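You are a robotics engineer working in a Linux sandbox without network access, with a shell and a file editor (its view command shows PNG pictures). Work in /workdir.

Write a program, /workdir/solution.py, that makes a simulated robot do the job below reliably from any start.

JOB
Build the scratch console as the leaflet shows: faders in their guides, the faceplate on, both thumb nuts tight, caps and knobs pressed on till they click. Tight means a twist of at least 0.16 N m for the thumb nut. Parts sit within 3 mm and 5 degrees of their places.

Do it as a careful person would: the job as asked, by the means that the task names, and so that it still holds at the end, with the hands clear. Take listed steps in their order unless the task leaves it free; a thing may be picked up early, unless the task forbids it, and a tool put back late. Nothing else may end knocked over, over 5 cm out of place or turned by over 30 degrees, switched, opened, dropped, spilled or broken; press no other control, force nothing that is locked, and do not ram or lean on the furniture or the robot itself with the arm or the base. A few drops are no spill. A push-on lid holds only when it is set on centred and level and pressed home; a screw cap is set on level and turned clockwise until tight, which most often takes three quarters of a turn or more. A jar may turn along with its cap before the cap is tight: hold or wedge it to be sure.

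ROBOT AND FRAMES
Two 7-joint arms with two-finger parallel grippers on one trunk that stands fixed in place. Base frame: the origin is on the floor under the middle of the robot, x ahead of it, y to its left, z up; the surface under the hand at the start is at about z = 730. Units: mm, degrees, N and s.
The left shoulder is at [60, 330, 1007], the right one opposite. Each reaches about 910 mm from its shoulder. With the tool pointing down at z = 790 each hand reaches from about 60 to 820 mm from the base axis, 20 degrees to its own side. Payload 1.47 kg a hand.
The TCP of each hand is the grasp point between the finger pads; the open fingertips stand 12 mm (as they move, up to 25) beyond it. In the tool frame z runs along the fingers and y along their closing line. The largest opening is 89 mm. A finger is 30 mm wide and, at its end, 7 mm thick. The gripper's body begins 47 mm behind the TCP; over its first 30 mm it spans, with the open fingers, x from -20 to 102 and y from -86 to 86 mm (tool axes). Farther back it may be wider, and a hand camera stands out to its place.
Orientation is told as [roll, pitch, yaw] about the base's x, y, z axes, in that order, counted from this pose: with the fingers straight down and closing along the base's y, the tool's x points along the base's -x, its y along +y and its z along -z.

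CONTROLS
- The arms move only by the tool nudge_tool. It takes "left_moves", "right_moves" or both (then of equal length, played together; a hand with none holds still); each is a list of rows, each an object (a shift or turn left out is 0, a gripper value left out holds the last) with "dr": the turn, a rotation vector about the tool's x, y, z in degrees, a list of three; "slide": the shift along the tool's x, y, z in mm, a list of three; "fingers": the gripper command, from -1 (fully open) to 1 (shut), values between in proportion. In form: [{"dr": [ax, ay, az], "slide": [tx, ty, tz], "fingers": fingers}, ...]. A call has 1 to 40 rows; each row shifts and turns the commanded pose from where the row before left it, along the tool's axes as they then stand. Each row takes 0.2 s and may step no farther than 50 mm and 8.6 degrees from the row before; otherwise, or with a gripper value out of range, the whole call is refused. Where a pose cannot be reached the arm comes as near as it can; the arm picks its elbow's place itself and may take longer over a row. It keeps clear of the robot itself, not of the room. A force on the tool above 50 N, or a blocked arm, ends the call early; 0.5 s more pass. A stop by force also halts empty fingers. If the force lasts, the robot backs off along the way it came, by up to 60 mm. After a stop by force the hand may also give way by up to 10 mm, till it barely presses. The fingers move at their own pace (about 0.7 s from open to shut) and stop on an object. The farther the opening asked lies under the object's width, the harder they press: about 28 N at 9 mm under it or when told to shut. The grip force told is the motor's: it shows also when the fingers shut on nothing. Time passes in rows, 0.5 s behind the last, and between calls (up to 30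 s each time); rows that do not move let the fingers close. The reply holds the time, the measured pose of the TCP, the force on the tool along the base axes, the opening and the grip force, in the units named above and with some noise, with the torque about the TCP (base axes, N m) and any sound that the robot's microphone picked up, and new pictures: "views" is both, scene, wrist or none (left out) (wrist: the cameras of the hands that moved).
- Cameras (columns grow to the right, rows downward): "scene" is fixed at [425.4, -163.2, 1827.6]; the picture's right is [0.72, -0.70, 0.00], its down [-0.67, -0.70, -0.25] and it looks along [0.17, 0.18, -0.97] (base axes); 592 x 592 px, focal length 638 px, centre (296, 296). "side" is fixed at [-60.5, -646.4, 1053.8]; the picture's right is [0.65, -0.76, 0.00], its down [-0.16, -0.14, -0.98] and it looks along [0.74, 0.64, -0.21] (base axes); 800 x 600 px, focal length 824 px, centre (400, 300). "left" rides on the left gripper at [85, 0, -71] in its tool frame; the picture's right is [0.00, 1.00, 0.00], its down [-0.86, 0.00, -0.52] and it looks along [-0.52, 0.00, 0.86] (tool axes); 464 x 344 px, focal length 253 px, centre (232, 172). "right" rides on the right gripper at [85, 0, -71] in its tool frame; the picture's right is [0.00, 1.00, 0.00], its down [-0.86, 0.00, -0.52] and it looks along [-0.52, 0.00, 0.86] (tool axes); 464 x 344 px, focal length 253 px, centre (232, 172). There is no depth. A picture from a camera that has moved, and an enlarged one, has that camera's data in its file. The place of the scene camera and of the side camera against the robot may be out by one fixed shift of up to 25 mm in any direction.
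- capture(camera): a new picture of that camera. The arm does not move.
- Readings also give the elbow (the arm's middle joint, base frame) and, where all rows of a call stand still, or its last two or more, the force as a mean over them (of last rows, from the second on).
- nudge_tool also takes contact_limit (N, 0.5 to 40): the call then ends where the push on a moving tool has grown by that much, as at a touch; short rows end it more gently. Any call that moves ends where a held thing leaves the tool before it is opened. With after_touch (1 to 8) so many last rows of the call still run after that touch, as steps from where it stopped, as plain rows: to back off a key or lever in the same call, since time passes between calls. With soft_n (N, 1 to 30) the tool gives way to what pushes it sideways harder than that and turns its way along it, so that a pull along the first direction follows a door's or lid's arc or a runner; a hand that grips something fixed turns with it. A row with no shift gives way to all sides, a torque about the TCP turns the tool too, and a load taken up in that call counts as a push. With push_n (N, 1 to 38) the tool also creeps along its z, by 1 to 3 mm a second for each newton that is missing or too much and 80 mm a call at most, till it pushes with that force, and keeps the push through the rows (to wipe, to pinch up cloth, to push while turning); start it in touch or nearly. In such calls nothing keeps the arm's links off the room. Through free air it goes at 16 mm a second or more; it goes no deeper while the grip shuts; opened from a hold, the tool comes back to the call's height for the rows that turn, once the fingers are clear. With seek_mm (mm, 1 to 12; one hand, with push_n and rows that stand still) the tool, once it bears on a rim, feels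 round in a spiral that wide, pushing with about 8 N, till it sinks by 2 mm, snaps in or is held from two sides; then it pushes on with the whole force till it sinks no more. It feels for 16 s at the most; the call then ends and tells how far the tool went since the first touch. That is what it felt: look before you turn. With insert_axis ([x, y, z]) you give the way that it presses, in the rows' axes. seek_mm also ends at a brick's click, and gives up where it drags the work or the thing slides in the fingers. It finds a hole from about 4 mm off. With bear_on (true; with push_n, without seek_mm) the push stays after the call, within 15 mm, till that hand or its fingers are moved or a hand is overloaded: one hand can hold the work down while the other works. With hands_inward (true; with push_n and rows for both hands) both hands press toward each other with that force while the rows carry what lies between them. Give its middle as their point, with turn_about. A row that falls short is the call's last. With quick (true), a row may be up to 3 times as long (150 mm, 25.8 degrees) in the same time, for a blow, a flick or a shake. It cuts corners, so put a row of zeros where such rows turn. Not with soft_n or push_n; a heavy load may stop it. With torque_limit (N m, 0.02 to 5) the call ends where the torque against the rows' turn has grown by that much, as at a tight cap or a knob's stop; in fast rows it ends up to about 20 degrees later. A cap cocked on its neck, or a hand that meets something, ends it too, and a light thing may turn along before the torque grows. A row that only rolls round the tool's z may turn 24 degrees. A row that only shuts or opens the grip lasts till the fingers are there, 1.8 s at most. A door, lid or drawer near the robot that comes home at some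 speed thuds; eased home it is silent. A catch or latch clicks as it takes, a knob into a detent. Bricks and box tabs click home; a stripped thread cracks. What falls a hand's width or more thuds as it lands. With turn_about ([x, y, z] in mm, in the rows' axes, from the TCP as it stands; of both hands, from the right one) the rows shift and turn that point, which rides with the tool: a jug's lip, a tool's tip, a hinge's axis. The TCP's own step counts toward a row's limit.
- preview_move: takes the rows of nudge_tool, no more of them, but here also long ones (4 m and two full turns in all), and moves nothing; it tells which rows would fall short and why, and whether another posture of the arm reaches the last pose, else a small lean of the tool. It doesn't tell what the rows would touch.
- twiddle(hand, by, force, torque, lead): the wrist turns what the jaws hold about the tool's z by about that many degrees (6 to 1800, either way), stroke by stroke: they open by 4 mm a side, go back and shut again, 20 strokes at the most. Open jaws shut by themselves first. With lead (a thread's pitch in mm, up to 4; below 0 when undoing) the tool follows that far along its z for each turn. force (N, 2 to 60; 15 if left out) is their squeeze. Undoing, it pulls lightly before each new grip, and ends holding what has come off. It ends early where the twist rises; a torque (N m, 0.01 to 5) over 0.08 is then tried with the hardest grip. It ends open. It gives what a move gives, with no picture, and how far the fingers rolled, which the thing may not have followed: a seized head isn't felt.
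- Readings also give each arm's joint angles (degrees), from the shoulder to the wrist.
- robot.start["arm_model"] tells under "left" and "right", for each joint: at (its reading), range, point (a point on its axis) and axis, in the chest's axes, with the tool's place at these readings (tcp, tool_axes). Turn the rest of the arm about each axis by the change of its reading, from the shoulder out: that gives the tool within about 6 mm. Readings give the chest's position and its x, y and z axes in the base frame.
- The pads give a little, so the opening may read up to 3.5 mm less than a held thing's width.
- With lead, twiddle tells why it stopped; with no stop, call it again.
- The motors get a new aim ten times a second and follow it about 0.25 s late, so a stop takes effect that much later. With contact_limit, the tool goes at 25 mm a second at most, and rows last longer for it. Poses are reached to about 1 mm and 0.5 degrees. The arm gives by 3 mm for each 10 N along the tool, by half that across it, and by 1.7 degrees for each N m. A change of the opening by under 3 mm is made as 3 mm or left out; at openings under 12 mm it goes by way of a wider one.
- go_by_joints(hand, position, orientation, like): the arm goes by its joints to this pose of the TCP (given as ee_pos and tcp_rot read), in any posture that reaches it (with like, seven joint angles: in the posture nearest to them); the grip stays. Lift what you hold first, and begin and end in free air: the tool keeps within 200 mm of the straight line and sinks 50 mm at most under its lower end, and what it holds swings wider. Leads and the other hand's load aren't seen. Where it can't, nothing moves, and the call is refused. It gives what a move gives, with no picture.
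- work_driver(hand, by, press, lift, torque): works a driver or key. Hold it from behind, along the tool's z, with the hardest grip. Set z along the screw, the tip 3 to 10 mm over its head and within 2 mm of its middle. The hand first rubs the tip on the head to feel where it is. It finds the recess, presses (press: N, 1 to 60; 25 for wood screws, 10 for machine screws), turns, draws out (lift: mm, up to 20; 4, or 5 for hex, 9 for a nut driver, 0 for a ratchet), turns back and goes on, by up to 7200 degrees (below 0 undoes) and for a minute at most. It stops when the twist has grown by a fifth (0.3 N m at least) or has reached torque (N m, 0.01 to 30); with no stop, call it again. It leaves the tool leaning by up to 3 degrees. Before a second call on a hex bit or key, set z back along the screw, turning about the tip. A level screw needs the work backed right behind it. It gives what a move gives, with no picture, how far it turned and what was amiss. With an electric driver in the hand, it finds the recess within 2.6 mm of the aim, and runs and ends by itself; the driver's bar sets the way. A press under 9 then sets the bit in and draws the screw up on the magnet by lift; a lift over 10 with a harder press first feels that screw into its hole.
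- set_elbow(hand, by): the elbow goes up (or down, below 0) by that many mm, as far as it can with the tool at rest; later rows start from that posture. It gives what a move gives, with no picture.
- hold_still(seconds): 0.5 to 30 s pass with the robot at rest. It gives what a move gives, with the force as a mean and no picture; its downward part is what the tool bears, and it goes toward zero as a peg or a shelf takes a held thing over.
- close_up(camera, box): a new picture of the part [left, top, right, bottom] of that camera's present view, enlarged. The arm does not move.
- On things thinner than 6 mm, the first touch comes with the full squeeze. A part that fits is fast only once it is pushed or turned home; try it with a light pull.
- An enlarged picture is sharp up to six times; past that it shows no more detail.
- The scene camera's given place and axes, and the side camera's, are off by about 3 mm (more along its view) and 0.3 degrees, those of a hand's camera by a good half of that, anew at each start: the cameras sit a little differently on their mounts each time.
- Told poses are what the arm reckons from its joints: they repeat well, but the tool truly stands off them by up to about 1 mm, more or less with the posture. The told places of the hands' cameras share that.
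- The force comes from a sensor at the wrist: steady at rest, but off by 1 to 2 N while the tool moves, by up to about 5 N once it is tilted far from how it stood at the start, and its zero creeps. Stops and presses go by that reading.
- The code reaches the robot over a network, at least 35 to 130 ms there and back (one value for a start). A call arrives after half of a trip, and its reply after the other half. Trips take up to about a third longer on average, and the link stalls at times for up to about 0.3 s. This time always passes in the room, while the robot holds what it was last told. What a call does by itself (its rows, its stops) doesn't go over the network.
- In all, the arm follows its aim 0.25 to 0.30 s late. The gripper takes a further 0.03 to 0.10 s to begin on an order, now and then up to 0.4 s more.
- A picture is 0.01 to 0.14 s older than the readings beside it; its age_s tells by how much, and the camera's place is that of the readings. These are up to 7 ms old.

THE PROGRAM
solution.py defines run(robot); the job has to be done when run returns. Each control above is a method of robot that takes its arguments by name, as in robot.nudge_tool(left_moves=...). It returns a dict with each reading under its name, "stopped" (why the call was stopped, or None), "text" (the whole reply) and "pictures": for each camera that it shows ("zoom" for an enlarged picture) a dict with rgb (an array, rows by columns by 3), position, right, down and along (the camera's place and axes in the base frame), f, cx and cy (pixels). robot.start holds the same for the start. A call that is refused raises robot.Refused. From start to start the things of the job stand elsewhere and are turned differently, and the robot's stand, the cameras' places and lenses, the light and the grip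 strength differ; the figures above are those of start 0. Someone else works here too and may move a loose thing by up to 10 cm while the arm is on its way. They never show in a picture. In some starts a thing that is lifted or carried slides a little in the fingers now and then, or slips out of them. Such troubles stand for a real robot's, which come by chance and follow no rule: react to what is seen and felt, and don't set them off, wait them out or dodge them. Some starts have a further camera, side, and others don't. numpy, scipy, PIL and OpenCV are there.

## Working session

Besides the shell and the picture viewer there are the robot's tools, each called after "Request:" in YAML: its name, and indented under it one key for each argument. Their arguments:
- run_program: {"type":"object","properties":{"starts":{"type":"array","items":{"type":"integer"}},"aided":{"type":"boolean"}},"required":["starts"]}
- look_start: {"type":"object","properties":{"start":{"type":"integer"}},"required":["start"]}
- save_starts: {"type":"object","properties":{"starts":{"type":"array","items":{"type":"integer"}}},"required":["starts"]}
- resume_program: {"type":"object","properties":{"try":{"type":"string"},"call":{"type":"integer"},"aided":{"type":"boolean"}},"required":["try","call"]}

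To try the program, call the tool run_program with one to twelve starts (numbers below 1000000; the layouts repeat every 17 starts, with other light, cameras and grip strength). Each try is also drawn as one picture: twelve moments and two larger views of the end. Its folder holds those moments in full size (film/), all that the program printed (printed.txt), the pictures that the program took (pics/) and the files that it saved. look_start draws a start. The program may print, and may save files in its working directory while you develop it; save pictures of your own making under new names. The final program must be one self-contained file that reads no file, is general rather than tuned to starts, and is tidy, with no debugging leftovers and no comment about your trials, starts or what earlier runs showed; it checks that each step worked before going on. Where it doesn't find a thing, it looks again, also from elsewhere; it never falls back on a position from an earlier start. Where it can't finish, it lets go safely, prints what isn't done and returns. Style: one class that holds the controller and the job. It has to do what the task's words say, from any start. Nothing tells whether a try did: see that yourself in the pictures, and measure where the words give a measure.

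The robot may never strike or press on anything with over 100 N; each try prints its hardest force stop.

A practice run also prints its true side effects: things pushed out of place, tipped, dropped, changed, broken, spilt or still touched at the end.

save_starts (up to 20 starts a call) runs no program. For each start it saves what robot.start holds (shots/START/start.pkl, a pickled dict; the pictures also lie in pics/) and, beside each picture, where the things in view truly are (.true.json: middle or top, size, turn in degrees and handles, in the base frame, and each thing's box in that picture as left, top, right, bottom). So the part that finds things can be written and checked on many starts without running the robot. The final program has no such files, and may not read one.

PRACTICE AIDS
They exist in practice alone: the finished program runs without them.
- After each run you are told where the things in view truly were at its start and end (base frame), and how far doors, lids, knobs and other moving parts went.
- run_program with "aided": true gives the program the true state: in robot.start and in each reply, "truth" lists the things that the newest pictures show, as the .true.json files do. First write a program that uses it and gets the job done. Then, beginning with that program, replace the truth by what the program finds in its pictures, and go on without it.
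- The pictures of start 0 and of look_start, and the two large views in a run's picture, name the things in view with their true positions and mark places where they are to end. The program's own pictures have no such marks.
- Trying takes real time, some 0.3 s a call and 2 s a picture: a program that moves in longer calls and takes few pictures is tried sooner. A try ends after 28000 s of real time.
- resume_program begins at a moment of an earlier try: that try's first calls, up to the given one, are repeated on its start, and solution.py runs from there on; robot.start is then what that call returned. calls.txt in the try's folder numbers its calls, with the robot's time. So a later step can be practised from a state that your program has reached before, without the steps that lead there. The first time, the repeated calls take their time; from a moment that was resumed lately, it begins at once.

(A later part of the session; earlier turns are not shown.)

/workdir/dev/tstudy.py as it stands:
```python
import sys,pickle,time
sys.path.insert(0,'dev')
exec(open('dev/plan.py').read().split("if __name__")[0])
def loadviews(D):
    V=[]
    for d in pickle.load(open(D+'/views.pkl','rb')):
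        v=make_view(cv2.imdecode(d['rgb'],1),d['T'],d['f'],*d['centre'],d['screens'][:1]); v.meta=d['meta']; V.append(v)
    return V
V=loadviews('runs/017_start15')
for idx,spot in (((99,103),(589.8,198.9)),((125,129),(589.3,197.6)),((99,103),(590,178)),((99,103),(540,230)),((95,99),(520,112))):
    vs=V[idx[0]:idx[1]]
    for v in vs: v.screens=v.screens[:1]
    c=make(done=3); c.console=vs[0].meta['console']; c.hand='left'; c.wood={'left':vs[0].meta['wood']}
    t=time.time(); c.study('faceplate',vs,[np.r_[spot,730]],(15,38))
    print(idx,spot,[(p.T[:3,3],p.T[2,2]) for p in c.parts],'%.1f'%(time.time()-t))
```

```bash
cd /workdir; sed -n 421,780p src/c_console.py
```

```text
        """Maps the table, the leaflet, the console and the loose parts."""
        for self.hand in ('left', 'right'):
            self.swing(self.parking())
        self.find_console()
        self.home, views = self.console, []
        for hand, spot in (('left', (580, 340)), ('right', (430, 30)), ('right', (740, 30)),
                           ('right', (740, -340)), ('right', (430, -340))):
            self.use(hand)
            view = self.look_down(*spot)
            if view:
                self.notice(view)
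                views.append(view)
        self.table, self.room = map_room(views, self.obstacles(), self.console[0, 3] + 130)

    def study(self, kind, views, spots, levels):
        """Seeks a part that may lie tilted near the spots, in views from several sides."""
        if len(views) < 2:
            return
        pieces, rests, guesses = SHAPES[kind], RESTS[kind] + leaning_poses(kind), []

        def apart(T):
            return clearance(apply(T, [pieces[0].centre]), [(self.console, self.pieces)]) > 3

        for view in views:
            view.screens.append((self.console, self.pieces))
        for spot, level in itertools.product(spots, levels):
            point = np.r_[spot[:2], TABLE + level]
            view = min(views, key=lambda view: (
                not in_picture(view, project(view, point), 40),
                hidden(point[None], view.T[:3, 3], view.screens[:1], 10.0)[0],
                np.linalg.norm(view.T[:2, 3] - point[:2])))
            guesses += [(fit, view) for fit in locate(view, pieces, rests, point, 55)[:3]]
        guesses.sort(key=lambda guess: -guess[0].merit)
        likely = (fit.T for fit, view in guesses
                  if apart(fit.T) and has_colours_of(kind, view, self.wood[self.hand], fit.T))
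        fits = [fit for fit in fit_tilted(views, pieces, list(itertools.islice(likely, 12)))
                if fit.share > 0.6 and fit.merit > 15 and apart(fit.T)]
        if fits:
            self.enter(SimpleNamespace(kind=kind, T=max(fits, key=lambda fit: fit.merit).T))

    def searches(self, kind):
        """Looks for a kind of part in one way after another, pausing after each."""
        here = self.tool()[:2, 3]
        big = kind == 'faceplate'
        for hand in hands_for(kind):
            self.use(hand)
            self.puzzles, side = [], np.sign(self.shoulder()[1])
            spots = itertools.product((380, 590, 790), side * np.array([420, 170, -80]))
            for spot in sorted([here, *spots], key=lambda spot: np.linalg.norm(spot - here)):
                view = self.look_down(*spot, 400 if big else 320)
                if view:
                    self.notice(view)
                yield
            tiles = list(itertools.product((-85, 0, 85), (-65, 0, 65), [0]))
            self.study(kind, self.views_round(apply(self.console, (0, 0, RIM))),
                       apply(self.console, tiles),
                       [DECK, SHAFT_TOP] if big or self.plate_on() else [BOARD, GUIDE, RIM])
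            yield
            for spot in self.puzzles[:5]:
                self.study(kind, self.views_round(spot, 1000 if big else 150), [spot],
                           (15, 38) if big else (0, 8))
                yield

    def find(self, kind):
        """The nearest loose part of a kind; if any is missing, that is looked for first."""
        if self.missing(kind):
            for _ in self.searches(kind):
                if not self.missing(kind):
                    break
        if not self.known(kind):
            raise RuntimeError(f'no {kind} was found')
        self.use(hands_for(kind)[0])
        return min(self.known(kind), key=lambda part: self.polar(middle(part))[0]
                   - 1000 * (underside(part) > TABLE + 20))

    def inspect(self, part):
        """Looks closely at a part; tells whether it lies about as the map had it."""
        self.notice(self.view())
        if not any(p is part for p in self.parts):
            return False
        before, view = middle(part), self.view_of(part.kind, part.T)
        kept = fit_level(view, SHAPES[part.kind], part.T, 4)
        found = recognise(view, self.wood[self.hand], [part.kind],
                          np.r_[before[:2], underside(part)], 15)
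        if kept.share > 0.6 and (not found or found.merit < 1.05 * kept.merit + 4):
            found = kept
        if not found:
            self.forget(part)
            self.bumps.append(self.tool())
            return False
        same = found.T[:3, 2] @ part.T[:3, 2] > 0.98
        sight = (view.T[:3, 3] - before) / np.linalg.norm(view.T[:3, 3] - before)
        part.T, part.sure = found.T, part.sure and same or abs(sight @ found.T[:3, 2]) > 0.35
        return found is kept and np.linalg.norm(middle(part) - before) < 6

    # ---- planning grasps

    def closing_lines(self, T, handle, skews):
        """The headings from which a handle can be gripped, each with the width across it."""
        if handle.corner == handle.half[0] and abs(T[2, 2]) > 0.8:
            azimuth = self.polar(T[:3, 3])[1]
            return [(azimuth + twist, 2 * handle.corner) for twist in range(-120, 121, 20)]
        if handle.corner == handle.half[0]:
            T = T @ pose(yaw=bearing(T[2]))
        lines = [bearing(axis) + skew for axis in T[:3, :3].T if abs(axis[2]) < 0.5
                 for skew in skews]
        widths = [2 * abs(unit(line) @ T[:3, :3]) @ handle.half for line in lines]
        return [(line + side, width) for line, width in zip(lines, widths) if width < 80
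                for side in (90, -90)]

    def grasps(self, part, leans, heights, allowed=None, skews=(0,)):
        """The grasps of a part that are in reach and have room, the soundest first.

        `heights` are those of the fingers' lowest corner over the part's underside, `skews` the
        angles between the fingers and its faces. With a part that lies tilted the hand tilts too.
        """
        tilt = inv(levelling(part.kind, part.T, middle(part)))
        T, options = inv(tilt) @ part.T, []
        floor = apply(T, SKINS[part.kind])[:, 2].min()
        for handle in HANDLES[part.kind]:
            centre = apply(T, handle.centre)
            flat = np.maximum(handle.half - (handle.corner, handle.corner, 0), 2)
            spots = apply(T, handle.centre + flat * np.array(
                list(itertools.product(np.linspace(-0.9, 0.9, 7), repeat=3))))
            lines = self.closing_lines(T, handle, skews)
            for (heading, width), lean, height, shift in itertools.product(
                    lines, leans, heights, (0, 3, 7, 11, -3, -7, -11)):
                end = centre + shift * unit(heading)
                end[2] = floor + height + 15 * abs(np.sin(np.radians(lean)))
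                tool = tool_pose(end, heading, lean) @ pose(z=-fingertip(width))
                x, _, z = ((spots - end) @ tool[:3, :3]).T
                contact = np.mean((abs(x) < 15) & (z < 0) & (z > -35)) * max(np.ptp(x) / 30, 1)
                if contact > 0.22 and (bumped := self.bumped(tool)) < 2:
                    cost = (abs(lean) / 40 + abs(self.twist(tool)) / 150 + abs(shift) / 15
                            - contact + (width < 8) + (width > 70) / 2 + bumped)
                    options.append((cost, (round(heading), lean), SimpleNamespace(
                        tool=tilt @ tool, up=tilt[:3, 2], width=width, hold=inv(tool) @ T)))
        own = [p for p in SHAPES[part.kind] if p.half[2] > 0.5]
        reached = {}
        for _, way, grasp in sorted(options, key=lambda option: option[0]):
            if not reached.get(way, True) or allowed and not allowed(grasp):
                continue
            reached[way] = reached.get(way) or (self.reaches(grasp.tool)
                                                and self.reaches(raised(grasp.tool, 50)))
            for spare in (14, 8) if reached[way] else ():
                grasp.opening = min(grasp.width + spare, FULL_OPENING)
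                fingers = apply(grasp.tool, gripper_skin(round(grasp.width + 2)))
                if (self.room_for(grasp.tool, grasp.opening, part) >= MARGIN + (spare > 8)
                        and clearance(fingers, [(part.T, own)]) > 0.4):
                    yield grasp
                    break

    def placing(self, step, hold):
        """The part's pose in the console that leaves the hand most room, or None."""
        period = RESTS[step.kind][0][1] or 15
        best, best_score = None, -np.inf
        for yaw in range(0, 360, period):
            place = step.place @ pose(yaw=yaw)
            tool = self.console @ place @ inv(hold)
            if abs(self.twist(tool)) < 160:
                room = self.room_for(tool, 2 * HANDLES[step.kind][0].half[1] + 8)
                score = min(room, 4.0) - abs(self.twist(tool)) / 60
                if room > 0 and score > best_score and self.reaches(tool):
                    best, best_score = place, score
        return best

    def fitting_grasp(self, part, step):
        """A grasp from straight above with which an upright part can be put in its place."""
        handle = HANDLES[part.kind][0]
        heights = (12.8, 15.0) if part.kind.endswith('fader') else (5.5,)

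        def allowed(grasp):
            centred = abs(apply(grasp.hold, handle.centre)[0]) < (8 if handle.half[0] > 30 else 1)
            return (centred and abs(grasp.width - 2 * handle.half[1]) < 0.5
                    and (part.kind != 'faceplate' or self.placing(step, grasp.hold) is not None))

        return next(self.grasps(part, [0], heights, allowed), None) if upright(part) else None

    def righting_grasp(self, part):
        """A steeply leaning grasp; leaning back by a right angle then stands the part up."""
        def allowed(grasp):
            before, after = (tool_pose((0, 0, 0), 0, lean) @ grasp.hold for lean in (60, -30))
            return after[2, 2] > before[2, 2] + 0.5

        return None if upright(part) else next(self.grasps(part, [60], (1.5, 4), allowed), None)

    def free_spots(self, part, avoid):
        """Spots on the table with room for a part, the handiest for fitting it first."""
        size, hand = np.linalg.norm(SHAPES[part.kind][0].half[:2]), hands_for(part.kind)[0]
        spots = [np.array([x, y, TABLE]) for x in range(280, 800, 25) for y in range(-600, 620, 25)]
        spots = [s for s in spots if 380 < self.polar(s, hand)[0] < 620 and self.polar(s)[0] < 680
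                 and (s[1] - self.console[1, 3]) * np.sign(self.shoulder(hand)[1]) > -100
                 and self.on_table(s, size + 70)]
        unknown = [(pose(*spot[:2], TABLE), [disc('block', 0, 0, 25, 0, 20)])
                   for spot in self.puzzles + [bump[:3, 3] for bump in self.bumps]]
        things = self.obstacles(part)[1:] + unknown + list(avoid)
        rooms = [clearance(s[None] + (0, 0, 10), things, size + 100) - size for s in spots]
        costs = [np.linalg.norm(s - middle(part)) / 4 + abs(self.polar(s, hand)[0] - 520) / 4 - room
                 for s, room in zip(spots, rooms)]
        return [spots[i] for i in np.argsort(costs) if rooms[i] > 20]

    def setting_down(self, part, hold, tool, width, avoid=()):
        """The tool's pose that sets a held part on a free spot, leaning as `tool` does, or None.

        It is turned so that the next grasp there, to stand it up or to fit it, has room.
        """
        tool = levelling(part.kind, tool @ hold, tool[:3, 3]) @ tool
        rest = set_on_level(part.kind, pose(*-(tool @ hold)[:3, 3]) @ tool @ hold)
        drop = TABLE + GRAZE + 0.3 - apply(pose(z=TABLE) @ rest @ inv(hold),
                                           gripper_skin(round(width)))[:, 2].min()
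        fallback = None
        for spot in self.free_spots(part, avoid)[:60:3]:
            azimuth = self.polar(spot)[1]
            twists = sorted(range(-120, 121, 30), key=lambda t: abs(t - self.twist(tool)))
            for twist in twists:
                T = pose(*spot, azimuth + twist - heading_of(tool)) @ rest
                goal = raised(T, max(drop, 0)) @ inv(hold)
                if (self.room_for(goal, min(width + 14, FULL_OPENING), part) < MARGIN
                        or not self.reaches(goal) or not self.reaches(raised(goal, 60))):
                    continue
                fallback = goal if fallback is None else fallback
                if self.has_next_grasp(part, T):
                    return goal
        return fallback

    def has_next_grasp(self, part, T):
        before, part.T = part.T, T
        if upright(part):
            above = tool_pose(middle(part) + (0, 0, 20), bearing(T[:3, 0]))
            handy = self.room_for(above, 60, part) > 4
        else:
            handy = self.righting_grasp(part) is not None
        part.T = before
        return handy

    def moving_plan(self, part, avoid=()):
        """A grasp and a place to set the part down: stood up if it can be, else just handier."""
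        righting = self.righting_grasp(part) if part.sure or not lying(part) else None
        plain = (grasp for skews in ((0,), (-25, 25)) for grasp in self.grasps(
            part, (0, 15, 30, 45, -15, -30), (2.0, 6.0, 12.8, 26.0), skews=skews))
        for grasp in itertools.chain([righting] if righting else [], itertools.islice(plain, 4)):
            tool = grasp.tool @ turn(y=-90) if grasp is righting else grasp.tool
            goal = self.setting_down(part, grasp.hold, tool, grasp.width, avoid)
            if goal is not None:
                return grasp, goal
        return None

    # ---- handling parts

    def pick(self, part, grasp):
        """Grips a part; tells False, with nothing touched, if it does not lie as planned for."""
        self.grip(grasp.opening)
        self.travel(pose(*50 * grasp.up) @ grasp.tool)
        before, eye = part.T, (self.tool() @ self.mount[self.hand])[:3, 3]
        unseen = hidden(middle(part)[None] + (0, 0, 6), eye, [(self.console, self.pieces)], 2.0)[0]
        if not unseen and not self.inspect(part):
            return False
        if is_round(part.kind):
            part.T = part.T @ pose(yaw=bearing(before[:3, 0] @ part.T[:3, :3]))
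        goal = part.T @ inv(grasp.hold)
        if self.room_for(goal, grasp.opening, part) < MARGIN - 1.5:
            return False
        self.lower(pose(*8 * grasp.up) @ goal)
        self.lower(goal, 3, 2.5)
        self.grip(0)
        x, _, z = (inv(self.tool()) @ part.T - grasp.hold)[:3, 3]
        part.hold, part.width = pose(x, 0, z) @ grasp.hold, grasp.width
        self.forget(part)
        self.held = part
        self.check_grip()
        return True

    def lift(self):
        if self.feel(raised(self.tool(), 15), 5, 11):
            kind = self.held.kind
            self.release(self.read('opening') + 8)
            raise RuntimeError(f'the {kind} is stuck')

    def gripping(self):
        width = self.held.width
        return max(width - 4, 1) < self.read('opening') < width + 3

    def check_grip(self):
        if not self.gripping():
            raise RuntimeError(f'the {self.held.kind} is not between the fingers')

    def check_hold(self):
        """Sees how the held part sits in the fingers; tells whether that is about as gripped."""
        self.check_grip()
        part, tool, pieces = self.held, self.tool(), SHAPES[self.held.kind]
        centre = apply(part.hold, HANDLES[part.kind][0].centre)
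        view = self.view(apply(tool, centre), 2.4 * np.linalg.norm(pieces[0].half) + 25)
        view.screens.pop()
        best = None
        for slide, tip in ((0, 0), (4, 0), (0, 12), (0, -12), (8, 0), (4, 25), (4, -25)):
            T = tool @ pose(*centre + (0, 0, slide)) @ turn(y=tip) @ pose(*-centre) @ part.hold
            for play in (0.5, 6):
                fit = fit_pose([view], pieces, T, (1, 0.2, 3, 0.2, play, 0.3),
                               (3, 2, 1.2, 0.8, 0.6, 0.5), tool[:3, :3])
                best = fit if best is None or fit.share > best.share + 0.06 else best
        before = part.hold
        if best.share > 0.6:
            part.hold = inv(tool) @ best.T
        return (best.share > (0.6 if part.kind == 'faceplate' else 0.72)
                and distance(before, part.hold) < 6.5 and angle_between(before, part.hold) < 8)

    def put_down(self, goal):
        part = self.held
        self.travel(raised(goal, 30))
        self.check_hold()
        part.T = goal @ part.hold
        self.lower(raised(goal, 5 + max(TABLE - underside(part), 0)), 5, 3)
        self.feel(goal, 2, 3)
        self.release(min(part.width + 14, FULL_OPENING))
        part.T = self.tool() @ part.hold
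        part.T = levelling(part.kind, part.T, middle(part)) @ part.T
        part.T = raised(part.T, TABLE - underside(part))
        self.parts.append(part)
        self.rise(50)

    def release(self, opening):
        self.held = None
        self.grip(opening)

    def move_aside(self, part, avoid=()):
        """Sets a part down where it is handier; if it is hemmed in, a neighbour goes first."""
        near = [p for p in self.parts if p is not part and gap_between(part, p) < 45]
        busy = self.hand
        for thing, self.hand in itertools.product([part] + near, hands_for(part.kind)):
            plan = self.moving_plan(thing, avoid)
            if plan:
                break
        hand, self.hand = self.hand, busy
        if not plan:
            return self.make_room(part)
        grasp, goal = plan
        self.use(hand)
        if self.pick(thing, grasp):
            self.lift()
            self.put_down(goal @ grasp.hold @ inv(thing.hold))

    def fetch(self, step):
        """Takes the part for a step from straight above, first standing it up if need be."""
        for _ in range(12):
            part = self.find(step.kind)
            grasp = self.fitting_grasp(part, step)
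            if grasp:
                if self.pick(part, grasp):
                    return self.lift()
                continue
            ends = [side * 95 * part.T[:3, 2] + (0, 0, 150) for side in (1, -1)]
            if lying(part) and not part.sure and self.aim(middle(part), ends):
                self.inspect(part)
            else:
                self.move_aside(part)
        raise RuntimeError(f'the {step.kind} could not be taken')

    # ---- moving the console

    def strain(self, console):
```

```bash
cd /workdir; sed -n 781,1100p src/c_console.py
```

```text
        """How far the places in a console lie outside the reach of the hand that fills them."""
        radii = [self.polar(apply(console, step.place[:3, 3]), hands_for(step.kind)[0])[0]
                 for step in STEPS[len(self.done):]]
        return max(max(radii) - REACH, 330 - min(radii), 0)

    def lane(self, shift):
        """The space that the console sweeps when it slides, short of its trailing edge."""
        way = shift @ self.console[:3, :3] / 2
        x, y, _ = way + 8 * np.sign(way.round())
        half_x, half_y, _ = (125, 100, 0) + abs(way) - 8 * abs(np.sign(way.round()))
        return self.console, [piece('block', x, y, half_x, half_y, 3, SHAFT_TOP)]

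    def in_lane(self, shift):
        return [part for part in self.parts
                if clearance(apply(part.T, SKINS[part.kind]), [self.lane(shift)]) < 12]

    def shifts(self):
        """The slides along its own axes that keep the console on the table and off the leaflet."""
        for side, length in itertools.product(range(0, 360, 90), range(20, 261, 15)):
            shift = length * unit(bearing(self.console[:3, 0]) + side)
            goal = pose(*shift) @ self.console
            corners = apply(goal, list(itertools.product((-125, 125), (-100, 100), [0])))
            if (all(self.on_table(corner, 20) for corner in corners)
                    and clearance(apply(goal, SKINS['chassis']), self.room[1:]) > 20):
                yield shift

    def bring_within_reach(self):
        """Draws the console nearer, with its lane cleared first, till all places can be reached."""
        def cost(shift):
            return (10 * self.strain(pose(*shift) @ self.console) + np.linalg.norm(shift)
                    + sum(900 if p.kind == 'faceplate' else 100 for p in self.in_lane(shift)))

        for _ in range(10):
            if self.strain(self.console) < 8:
                return
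            shift = min(self.shifts(), key=cost)
            in_lane = self.in_lane(shift)
            if in_lane:
                self.move_aside(in_lane[0], [self.lane(shift)])
            else:
                self.haul(shift)
        raise RuntimeError('the console could not be brought within reach')

    def make_room(self, part):
        """Slides the console away from a part that cannot be gripped beside it."""
        def gap(shift):
            return clearance(middle(part)[None], [(pose(*shift) @ self.console, self.pieces)], 110)

        def cost(shift):
            return self.strain(pose(*shift) @ self.console) + np.linalg.norm(shift) / 4 - gap(shift)

        shifts = [shift for shift in self.shifts()
                  if gap(shift) > gap(0 * shift) + 30 and not self.in_lane(shift)]
        if not shifts:
            self.forget(part)
            raise RuntimeError(f'the {part.kind} cannot be gripped where it lies')
        self.haul(min(shifts, key=cost))

    def haul(self, shift):
        """Slides the console by its leading wall or, with the faceplate on, by the meter."""
        side = round(bearing(shift @ self.console[:3, :3]) / 90) * 90
        if self.plate_on():
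            point, width = np.array([0, 0, DECK + 4]), 30 if side % 180 else 68
        else:
            point, width = unit(side) * (123.5, 98.5, 0) + (0, 0, GUIDE), 3
        holds = [tool_pose(point + (0, 0, fingertip(width)), side + quarter) for quarter in (90, -90)]
        options = [(hand, hold) for hand in ('right', 'left') for hold in holds
                   if all(self.reaches(pose(*way) @ self.console @ hold, hand)
                          for way in ((0, 0, 50), shift, shift + (0, 0, 50)))]
        if not options:
            raise RuntimeError('the console is out of reach')
        hand, hold = options[0]
        self.use(hand)
        self.grip(width + 14)
        self.travel(raised(self.console @ hold, 50))
        view = self.view()
        if not self.fit_console(view):
            return self.find_console()
        self.notice(view)
        if self.in_lane(shift):
            return
        self.lower(self.console @ hold)
        self.grip(0)
        start = self.tool()
        if abs(self.read('opening') - width) < 4:
            self.drag(shift)
        self.console = pose(*(self.tool() - start)[:2, 3]) @ self.console
        self.grip(width + 14)
        self.rise(50)
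        if not self.fit_console(self.view()):
            self.find_console()

    def drag(self, shift):
        """Draws what the fingers hold along the table without bearing down on it."""
        aim, rest = self.tool(), np.array(self.read('ft_force'))
        goal = aim[:3, 3] + shift
        for _ in range(50):
            way, push = (goal - self.tool()[:3, 3])[:2], self.read('ft_force') - rest
            if np.linalg.norm(way) < 4 or np.linalg.norm(push) > 33:
                break
            ahead = pose(*way * min(1, 8 / np.linalg.norm(way)), 0.3 * push[2]) @ aim
            self.follow([ahead], aim)
            aim = ahead
        self.follow([self.tool()], aim)

    def put_console_back(self):
        self.parts = []
        for _ in range(3):
            shift = (self.home - self.console)[:3, 3] * (1, 1, 0)
            if np.linalg.norm(shift) < 25:
                return
            self.haul(shift)
        raise RuntimeError('the console did not slide')

    # ---- fitting parts

    def height(self, step):
        """How far the held part stands above its seat."""
        return (self.tool() @ self.held.hold - self.console @ step.place)[2, 3]

    def present(self, step):
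        """Brings the held part to just above its place, checking on both when it is near."""
        place = self.placing(step, self.held.hold)
        if place is None:
            raise RuntimeError(f'the place of the {step.kind} is out of reach')

        def above(height):
            return raised(self.console @ place, height) @ inv(self.held.hold)

        self.begun, self.heard = True, ''
        self.travel(above(SHAFT_TOP + 28 - place[2, 3]))
        if step.kind != 'faceplate' and not self.fit_console(self.view()):
            self.find_console()
            raise RuntimeError('the console was moved')
        if not self.check_hold():
            raise RuntimeError(f'the {step.kind} slid in the fingers')
        self.lower(above(step.travel + 10))
        self.lower(above(step.travel + 3), 3, 2)
        self.feel(above(-1), 1.5, 3)

    def enter_place(self, step):
        """Feels the held part into its guide, or onto its stud, lever or shaft."""
        entered = step.travel - 0.8 if step.kind == 'thumb nut' else 5.0 if self.plate_on() else 2.0
        for slack in (0, 0.5, 1):
            self.check_grip()
            if self.height(step) > entered + slack:
                self.nudge([{}] * 10, push_n=8, seek_mm=4)
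        self.check_grip()
        if self.height(step) > entered + 1.5:
            raise RuntimeError(f'the {step.kind} did not go in')

    def clicked(self):
        return 'snap' in self.heard or 'click' in self.heard

    def press(self, force):
        """Pushes down up to a force or a click, giving way sideways, then takes the load off."""
        aim, rest = self.tool(), np.array(self.read('ft_force'))
        for _ in range(20):
            push = self.read('ft_force') - rest
            if push[2] > force or self.plate_on() and self.clicked():
                break
            goal = pose(*0.35 * push[:2], -2.0) @ aim
            self.follow([goal], aim)
            aim = goal
        self.follow([self.tool()], aim)

    def press_with_fingertips(self, step):
        top = self.console @ step.place @ pose(z=SKINS[step.kind][:, 2].max())
        goal = tool_pose(top[:3, 3] + (0, 0, fingertip(0)), heading_of(self.tool()))
        self.grip(0)
        self.travel(raised(goal, 20))
        if self.feel(raised(goal, -2), 2):
            self.press(34)
        self.rise(20)
        self.grip(36)
        self.rise(15)

    def tighten(self):
        self.held = None
        for _ in range(4):
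            stopped = self.command('twiddle', hand=self.hand, by=1080, force=15, torque=0.22,
                                   lead=1)['stopped']
            if stopped and 'torque asked for' in stopped:
                return
            if stopped:
                break
        raise RuntimeError('the thumb nut did not come tight')

    def sitting(self, step, heights):
        """The part that is seen at about one of these heights in a step's place, or None.

        It is looked for from where the hand is, if that is near, and then from two sides.
        """
        place = self.console @ step.place
        for side in (None, 0, 180):
            if side is None:
                if distance(self.tool(), place) > 110:
                    continue
            elif not self.aim(place[:3, 3], [90 * unit(side + more) + (0, 0, 170)
                                             for more in (-60, -20, 20, 60)]):
                continue
            view = self.view_of(step.kind, place)
            fit = max((fit_pose([view], SHAPES[step.kind], raised(place, height),
                                (0.7, 0.7, 3, 2, 2, 2), (3, 2, 1.2, 0.8, 0.6))
                       for height in heights), key=lambda fit: fit.share)
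            if fit.share > 0.65 and has_colours_of(step.kind, view, self.wood[self.hand], fit.T):
                return SimpleNamespace(kind=step.kind, T=fit.T)
        return None

    def resume(self, step):
        """Grips a part again that an earlier attempt has left in its place; tells if it did."""
        self.grip(36)
        part = self.sitting(step, np.linspace(0, step.travel, 4))
        grasp = part and self.fitting_grasp(part, step)
        if not grasp:
            return False
        self.enter(part)
        try:
            return self.pick(part, grasp)
        finally:
            self.forget(part)

    def fit(self, step):
        self.use(hands_for(step.kind)[0])
        if not (self.begun and self.resume(step)):
            self.prepare(step)
            self.fetch(step)
            self.present(step)
        self.enter_place(step)
        opening, clicks = self.held.width + 8, step.kind.endswith(('cap', 'knob'))
        if step.kind == 'thumb nut':
            self.tighten()
        else:
            self.press(0.7 * self.read('finger_force') if clicks else 5)
        self.release(opening)
        self.rise(45)
        if clicks and not self.clicked():
            self.press_with_fingertips(step)
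        if clicks and not self.clicked():
            raise RuntimeError(f'the {step.kind} did not click')
        part, place = self.sitting(step, [0]), self.console @ step.place
        if not part or distance(part.T, place) > 2.8 or angle_between(part.T, place) > 4.5:
            raise RuntimeError(f'the {step.kind} does not sit in its place')
        self.pieces += step.pieces
        self.done.append(step)
        self.begun, self.bumps = False, []

    def prepare(self, step):
        """Sees to it that the console is within reach and the step's hand knows its camera."""
        self.bring_within_reach()
        self.use(hands_for(step.kind)[0])
        if self.hand not in self.calibrated:
            self.calibrate()

    def take_stock(self):
        """Finds every part before anything is moved."""
        if 'right' not in self.calibrated:
            self.calibrate()
        for kind in dict.fromkeys(step.kind for step in STEPS):
            if self.missing(kind):
                self.find(kind)

    # ---- the job

    def recover(self):
        """Frees the hand after a mishap: what it still holds goes back on the table."""
        if self.held and self.gripping():
            self.lift()
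        else:
            self.release(self.read('opening') + 8 * (self.read('finger_force') > 3))
        if self.room_with_load(self.tool()) < 20:
            self.rise(40)
        if self.held:
            part = self.held
            self.check_hold()
            part.T = self.tool() @ part.hold
            goal = self.setting_down(part, part.hold, self.tool(), part.width)
            if goal is None:
                raise RuntimeError(f'there is no room to set the {part.kind} down')
            self.put_down(goal)
            view = self.look_down(*self.console[:2, 3], 300)
            if view and not self.fit_console(view):
                self.find_console()
        elif self.bumps and distance(self.tool(), self.bumps[-1]) < 70:
            view = self.look_down(*self.bumps[-1][:2, 3], 250)
            if view:
                self.notice(view)

    def attempt(self, action, *arguments):
        """Runs a step, again after each mishap; gives the last mishap if it never works."""
        trouble = None
        for _ in range(6):
            try:
                if trouble:
                    self.recover()
                action(*arguments)
                return None
            except (RuntimeError, ValueError, cv2.error, self.robot.Refused) as error:
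                trouble = str(error)
        return trouble

    def build(self):
        trouble = self.attempt(self.survey) or self.attempt(self.take_stock)
        for step in STEPS:
            trouble = trouble or self.attempt(self.fit, step)
        if trouble:
            self.attempt(self.recover)
            print(f'Stopped: {trouble}. Not fitted:',
                  ', '.join(step.kind for step in STEPS[len(self.done):]))
        elif self.attempt(self.put_console_back):
            print('The console is built, but could not be slid back to where it stood.')
        else:
            print('The console is built.')
        self.attempt(self.travel, self.parking())


def run(robot):
    Console(robot).build()
```

```bash
cd /workdir; cat dev/tstudy2.py; echo ------; cat dev/footer.py; echo -----; cat dev/drops.py; echo ----; cat dev/sv.py; cat dev/ed.py
```

```text
exec(open('dev/tstudy.py').read().split("V=loadviews")[0])
V=loadviews('runs/018_start38')
tiles=list(itertools.product((-85,0,85),(-65,0,65),[0]))
for kind,i,hand,done,levels in (('channel fader',53,'right',0,[BOARD,GUIDE,RIM]),('channel fader',67,'left',0,[BOARD,GUIDE,RIM]),('channel fader',86,'right',1,[BOARD,GUIDE,RIM]),('channel fader',100,'left',1,[BOARD,GUIDE,RIM]),('channel fader',114,'right',1,[BOARD,GUIDE,RIM]),('crossfader',114,'right',1,[BOARD,GUIDE,RIM]),
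    ('thumb nut',203,'right',5,[DECK,SHAFT_TOP]),('thumb nut',217,'left',5,[DECK,SHAFT_TOP]),('channel cap',203,'right',5,[DECK,SHAFT_TOP]),('filter knob',203,'right',5,[DECK,SHAFT_TOP]),('crossfader cap',203,'right',5,[DECK,SHAFT_TOP]),('master knob',203,'right',5,[DECK,SHAFT_TOP])):
    vs=V[i:i+4]
    for v in vs: v.screens=v.screens[:1]
    c=make(done=done); c.console=vs[0].meta['console']; c.hand=hand; c.wood={hand:vs[0].meta['wood']}
    t=time.time(); c.study(kind,vs,apply(c.console,tiles),levels)
    print(kind,i,[(middle(p),round(p.T[2,2],2)) for p in c.parts],'%.1f'%(time.time()-t),flush=True)
V=loadviews('runs/018_start45')
for i in (161,163,165,168,170,172,174,177,179,188):
    v=V[i]; r=recognise(v,v.meta['wood'],SMALL_KINDS[2:],np.array([614,-216,730.]) if i<180 else np.array([454,-101,730.]),15)
    print(i,r and (r.kind,middle(r),round(r.T[2,2],2),round(r.share,2)))
------


# ======================= DEV FOOTER (never in the final file) =======================
import time as _t, pickle as _p, traceback as _tb, os as _os
from PIL import Image as _I
np.set_printoptions(suppress=True, precision=1, linewidth=200)
_LOG = open('log.txt', 'w'); _D = [0]; _C = [None]; _N = [0]
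def _log(*a): print('  ' * _D[0] + ' '.join(str(x) for x in a), file=_LOG, flush=True)
def _s(x):
    if isinstance(x, np.ndarray) and x.shape == (4, 4):
        up = np.degrees(np.arccos(min(1, abs(x[2, 2]))))
        return '<%.1f %.1f %.1f x%.0f%s>' % (*x[:3, 3], bearing(x[:3, 0] if up < 70 else x[:3, 2]), ' t%.0f' % up if up > 1.5 else '')
    if isinstance(x, SimpleNamespace):
        d = vars(x)
        if 'rgb' in d: return 'view%d' % d.get('n', -1)
        if 'up' in d: return 'grasp(%s w%.0f o%.0f)' % (_s(x.tool), x.width, d.get('opening', 0))
        if 'place' in d: return x.kind
        if 'T' in d: return '%s%s%s' % (d.get('kind', ''), _s(x.T), ' %.2f/%.0f' % (x.share, x.merit) if 'share' in d else '')
        return 'ns'
    if isinstance(x, (tuple, list)): return '(' + ','.join(_s(y) for y in x[:4]) + ')'
    if isinstance(x, np.ndarray) and x.ndim == 2: return 'array'
    if isinstance(x, float): return '%.2f' % x
    return str(x)
def _state(c):
    return '@%s F%s o%.1f t%.0f' % (_s(c.tool()), np.array(c.read('ft_force')), c.read('opening'), c.now['clock'])
def _wrap(name, quiet=False):
    f = getattr(Console, name)
    def g(self, *a, **k):
        if not quiet: _log(name, *[_s(x) for x in a], k or '')
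        _D[0] += 1; t0 = _t.process_time()
        try:
            r = f(self, *a, **k)
        except Exception as e:
            _D[0] -= 1
            if not getattr(e, 'seen', 0):
                e.seen = 1; _log('!!', name, repr(e), _state(self), self.read('joint angles'))
                print('!! t%.0f %s: %s' % (self.now['clock'], name, str(e)[:90]))
                if not isinstance(e, RuntimeError): _log(_tb.format_exc())
            raise
        _D[0] -= 1; dt = _t.process_time() - t0
        if quiet == 'state': _log(name, *[_s(x) for x in a], '->', _s(r), _state(self))
        elif quiet == 'joints': _log(name, *[_s(x) for x in a], _state(self), np.round(self.read('joint angles')).astype(int))
        elif quiet or r is not None: _log(name, '->', _s(r), 'cpu%.1f' % dt if dt > 1 else '')
        return r
    setattr(Console, name, g)
for _n in _LOUD:
    if hasattr(Console, _n): _wrap(_n)
for _n in ('feel', 'grip'): _wrap(_n, 'state')
for _n in ('travel', 'swing'): _wrap(_n, 'joints')
for _n in ('fitting_grasp', 'moving_plan', 'placing', 'fit_console', 'check_hold', 'height', 'find'): _wrap(_n, True)
_forget = Console.forget
def _forgetd(self, part):
    import sys
    if sys._getframe(1).f_code.co_name not in ('pick', 'resume'): _log('FORGET', _s(part), 'by', sys._getframe(1).f_code.co_name, 'view', len(_V) - 1)
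    return _forget(self, part)
Console.forget = _forgetd
_enter = Console.enter
def _enterd(self, part):
    old = list(self.parts); _enter(self, part)
    gone = [_s(p) for p in old if not any(p is q for q in self.parts)]
    if gone: _log('REPLACED', gone, 'by', _s(part))
Console.enter = _enterd
_P = [0]; _press = Console.press
def _pressd(self, *a):
    _P[0] = 1
    try: return _press(self, *a)
    finally: _P[0] = 0
Console.press = _pressd
_drag = Console.drag
def _dragd(self, *a):
    _P[0] = 1
    try: return _drag(self, *a)
    finally: _P[0] = 0
Console.drag = _dragd
_cmd = Console.command
def _command(self, control, **a):
    _C[0] = self; r = _cmd(self, control, **a); _N[0] += 1
    known = ('clock', 'left_', 'right_', 'chest', 'truth', 'stops so far', 'left joints', 'right joints')
    ex = [l[:110] for l in r['text'].split('\n') if l.strip() and not l.startswith(known) and 'as was asked' not in l]
    if control not in ('capture', 'close_up') and (ex or 'seek_mm' in a or _P[0]): _log('>> call', _N[0], ex, _state(self))
    self.truth = r.get('truth') or getattr(self, 'truth', None)
    return r
Console.command = _command
_V = []; _LAST = [None]
_view = Console.view
def _viewd(self, *a, **k):
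    v = _view(self, *a, **k); v.n = len(_V); v.fits = []; v.meta = dict(hand=self.hand, wood=self.wood.get(self.hand), console=self.console, done=len(self.done), truth=getattr(self, 'truth', None), tool=self.tool(), opening=self.read('opening'), parts=[(p.kind, p.T.copy()) for p in self.parts], room=self.room, table=self.table); _LAST[0] = v
    _V.append({**{k: x for k, x in vars(v).items() if k not in ('soft', 'screened', 'wood')}, 'rgb': cv2.imencode('.png', v.rgb.astype(np.uint8))[1]}); return v
Console.view = _viewd
_hold = Console.check_hold
def _holdd(self):
    _Q[0] += 1
    try: r = _hold(self)
    finally: _Q[0] -= 1
    support([_LAST[0]], SHAPES[self.held.kind], self.tool() @ self.held.hold); return r
Console.check_hold = _holdd
_refine, _support, _recognise = refine, support, recognise
_Q = [0]
def support(views, pieces, T):
    r = _support(views, pieces, T)
    if not _Q[0]:
        _log('support', _s(views), _s(T), '%.2f %.0f' % r)
        for v in views: v.fits.append((T, list(pieces)))
    return r
def refine(*a, **k):
    r = _refine(*a, **k)
    if k.get('mount'): _log('seat', r[1][:3, 3], np.round(turn_vector(r[1]), 2).tolist())
    return r
_ft = fit_tilted
def fit_tilted(views, pieces, guesses):
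    _Q[0] += 1
    try: r = _ft(views, pieces, guesses)
    finally: _Q[0] -= 1
    for f in sorted(r, key=lambda f: -f.merit)[:3][::-1]:
        _log('tilted', _s(views), _s(f))
        for v in views: v.fits.append((f.T, list(pieces)))
    return r
_locate = locate
def locate(*a, **k):
    _Q[0] += 1
    try: r = _locate(*a, **k)
    finally: _Q[0] -= 1
    if not _Q[0] and r: _log('locate', _s(a[0]), _s(r[0])); a[0].fits.append((r[0].T, list(a[1])))
    return r
def recognise(view, wood, kinds, centre, radius, *a, **k):
    _Q[0] += 1
    try: r = _recognise(view, wood, kinds, centre, radius, *a, **k)
    finally: _Q[0] -= 1
    _log('recognise', _s(view), centre, '%.0f' % radius, '->', _s(r))
    if r: view.fits.append((r.T, SHAPES[r.kind]))
    return r
_run = run
def run(robot):
    t0 = _t.time()
    try: _run(robot)
    finally:
        _p.dump(_V, open('views.pkl', 'wb')); import resource
        print('calls %d views %d clock %.0f cpu %.0f real %.0f MB %.0f' % (_N[0], len(_V), _C[0].now['clock'], _t.process_time(), _t.time() - t0, resource.getrusage(resource.RUSAGE_SELF).ru_maxrss / 1024))
-----

# ---- DEV ONLY: open the fingers in mid-move now and then, to practise recovery
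_rng = np.random.default_rng(); _DROPS = {}; _nudge = Console.nudge
_PROB = 0.40
def _nudged(self, rows, **o):
    import sys
    names = [sys._getframe(k).f_code.co_name for k in range(1, 7)]
    key = len(self.done)
    if (self.held and self.gripping() and len(rows) > 6 and 'seek_mm' not in o and _DROPS.get(key, 0) < 1
            and 'travel' in names and _rng.random() < (_PROB * 1.5 if 'present' in names else _PROB / 3)):
        _DROPS[key] = _DROPS.get(key, 0) + 1
        n = len(rows) - 2; k = max(int(n * _rng.random() ** 0.4), 2)
        rows = [dict(r) for r in rows[:k + 2]]
        rows[k - 1]['fingers'] = float(1 - 2 * (self.held.width + 10) / FULL_OPENING)
        _log('DROP', self.held.kind, k, n)
        _nudge(self, rows + [{}], **o)
        print('drop %s t%.0f at %s' % (self.held.kind, self.now['clock'], _s(inv(self.console) @ self.tool())))
        self.grip(0)
        raise RuntimeError('the held thing left the tool (dev)')
    return _nudge(self, rows, **o)
Console.nudge = _nudged
----
"""sv.py RUNDIR n1 n2 ... : sheet of logged views with their fits -> tmp/m.png"""
from vt import *
def loadviews(D):
    V=[]
    for d in pickle.load(open(D+'/views.pkl','rb')):
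        v=make_view(cv2.imdecode(d['rgb'],1),d['T'],d['f'],*d['centre'],d['screens']); v.fits=d['fits']; v.meta=d['meta']; v.n=d['n']; V.append(v)
    return V
if __name__=='__main__':
    D=sorted(glob.glob('runs/%s*'%sys.argv[1]))[0]; V=loadviews(D); ims=[]
    for a in sys.argv[2:]:
        raw=a.endswith('r'); a=a.rstrip('r')
        for n in (range(int(a.split('-')[0]),int(a.split('-')[1])+1) if '-' in a else [int(a)]):
            if n>=len(V): continue
            v=V[n]; im=cv2.resize(drawv(v,[] if raw else v.fits[-3:]),(464,344)); cv2.putText(im,str(n),(4,16),0,0.55,(255,255,0),2); ims.append(im)
    if len(ims)>9: ims=[cv2.resize(i,None,fx=.7,fy=.7,interpolation=cv2.INTER_AREA) for i in ims]
    sheet(ims,min(len(ims),3) if len(ims)<=9 else 4 if len(ims)<=16 else 5)
def sub(path, pairs):
    s=open(path).read()
    for a,b in pairs:
        assert s.count(a)==1,(s.count(a),a)
        s=s.replace(a,b)
    open(path,'w').write(s)
def between(path, a, b, text):
    s=open(path).read(); i=s.index(a); j=s.index(b,i)
    open(path,'w').write(s[:i]+text+s[j:])
A,B,C,F='src/a_model.py','src/b_vision.py','src/c_console.py','dev/footer.py'
```

```bash
cd /workdir; python3 dev/sv.py 018_start38 53-56r 86-89r; cat dev/tstudy.py; cat dev/vt.py
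```

```text
import sys,pickle,time
sys.path.insert(0,'dev')
exec(open('dev/plan.py').read().split("if __name__")[0])
def loadviews(D):
    V=[]
    for d in pickle.load(open(D+'/views.pkl','rb')):
        v=make_view(cv2.imdecode(d['rgb'],1),d['T'],d['f'],*d['centre'],d['screens'][:1]); v.meta=d['meta']; V.append(v)
    return V
V=loadviews('runs/017_start15')
for idx,spot in (((99,103),(589.8,198.9)),((125,129),(589.3,197.6)),((99,103),(590,178)),((99,103),(540,230)),((95,99),(520,112))):
    vs=V[idx[0]:idx[1]]
    for v in vs: v.screens=v.screens[:1]
    c=make(done=3); c.console=vs[0].meta['console']; c.hand='left'; c.wood={'left':vs[0].meta['wood']}
    t=time.time(); c.study('faceplate',vs,[np.r_[spot,730]],(15,38))
    print(idx,spot,[(p.T[:3,3],p.T[2,2]) for p in c.parts],'%.1f'%(time.time()-t))
import sys, pickle, json, time, glob
sys.path.insert(0,'dev')
exec(open('src/a_model.py').read()+open('src/b_vision.py').read())
from PIL import Image
np.set_printoptions(suppress=True,linewidth=170,precision=2)
R0=np.diag([-1.,1,-1])
def loadv(f,h='right'):
    p=pickle.load(open(f,'rb')); T=np.eye(4); T[:3,:3]=np.stack([p['right'],p['down'],p['along']],1); T[:3,3]=p['position']
    rd=p['readings']; G=np.eye(4); G[:3,:3]=Rotation.from_euler('xyz',rd[h+'_tcp_rot'],degrees=True).as_matrix()@R0; G[:3,3]=rd[h+'_ee_pos']
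    v=make_view(p['rgb'],T,p['f'],p['cx'],p['cy'],[(G,gripper_shape(rd[h+'_opening']))]); v.tool=G; v.readings=rd; return v
def drawv(v,things,sc=1):
    im=cv2.resize(v.rgb.astype(np.uint8),None,fx=sc,fy=sc,interpolation=cv2.INTER_CUBIC)
    for T,pieces in things:
        P,_=edges(pieces,T,v,3*grain(v,T)/sc)
        for a,b in project(v,P)*sc:
            if 0<=a<im.shape[1] and 0<=b<im.shape[0]: im[int(b),int(a)]=(255,0,255)
    return im
def sheet(ims,cols,out='tmp/m.png'):
    ims=list(ims)
    while len(ims)%cols: ims.append(ims[0]*0)
    Image.fromarray(np.vstack([np.hstack(ims[i:i+cols]) for i in range(0,len(ims),cols)])).save(out)
KIND={'channel fader cap':'channel cap','console chassis':'chassis'}
```

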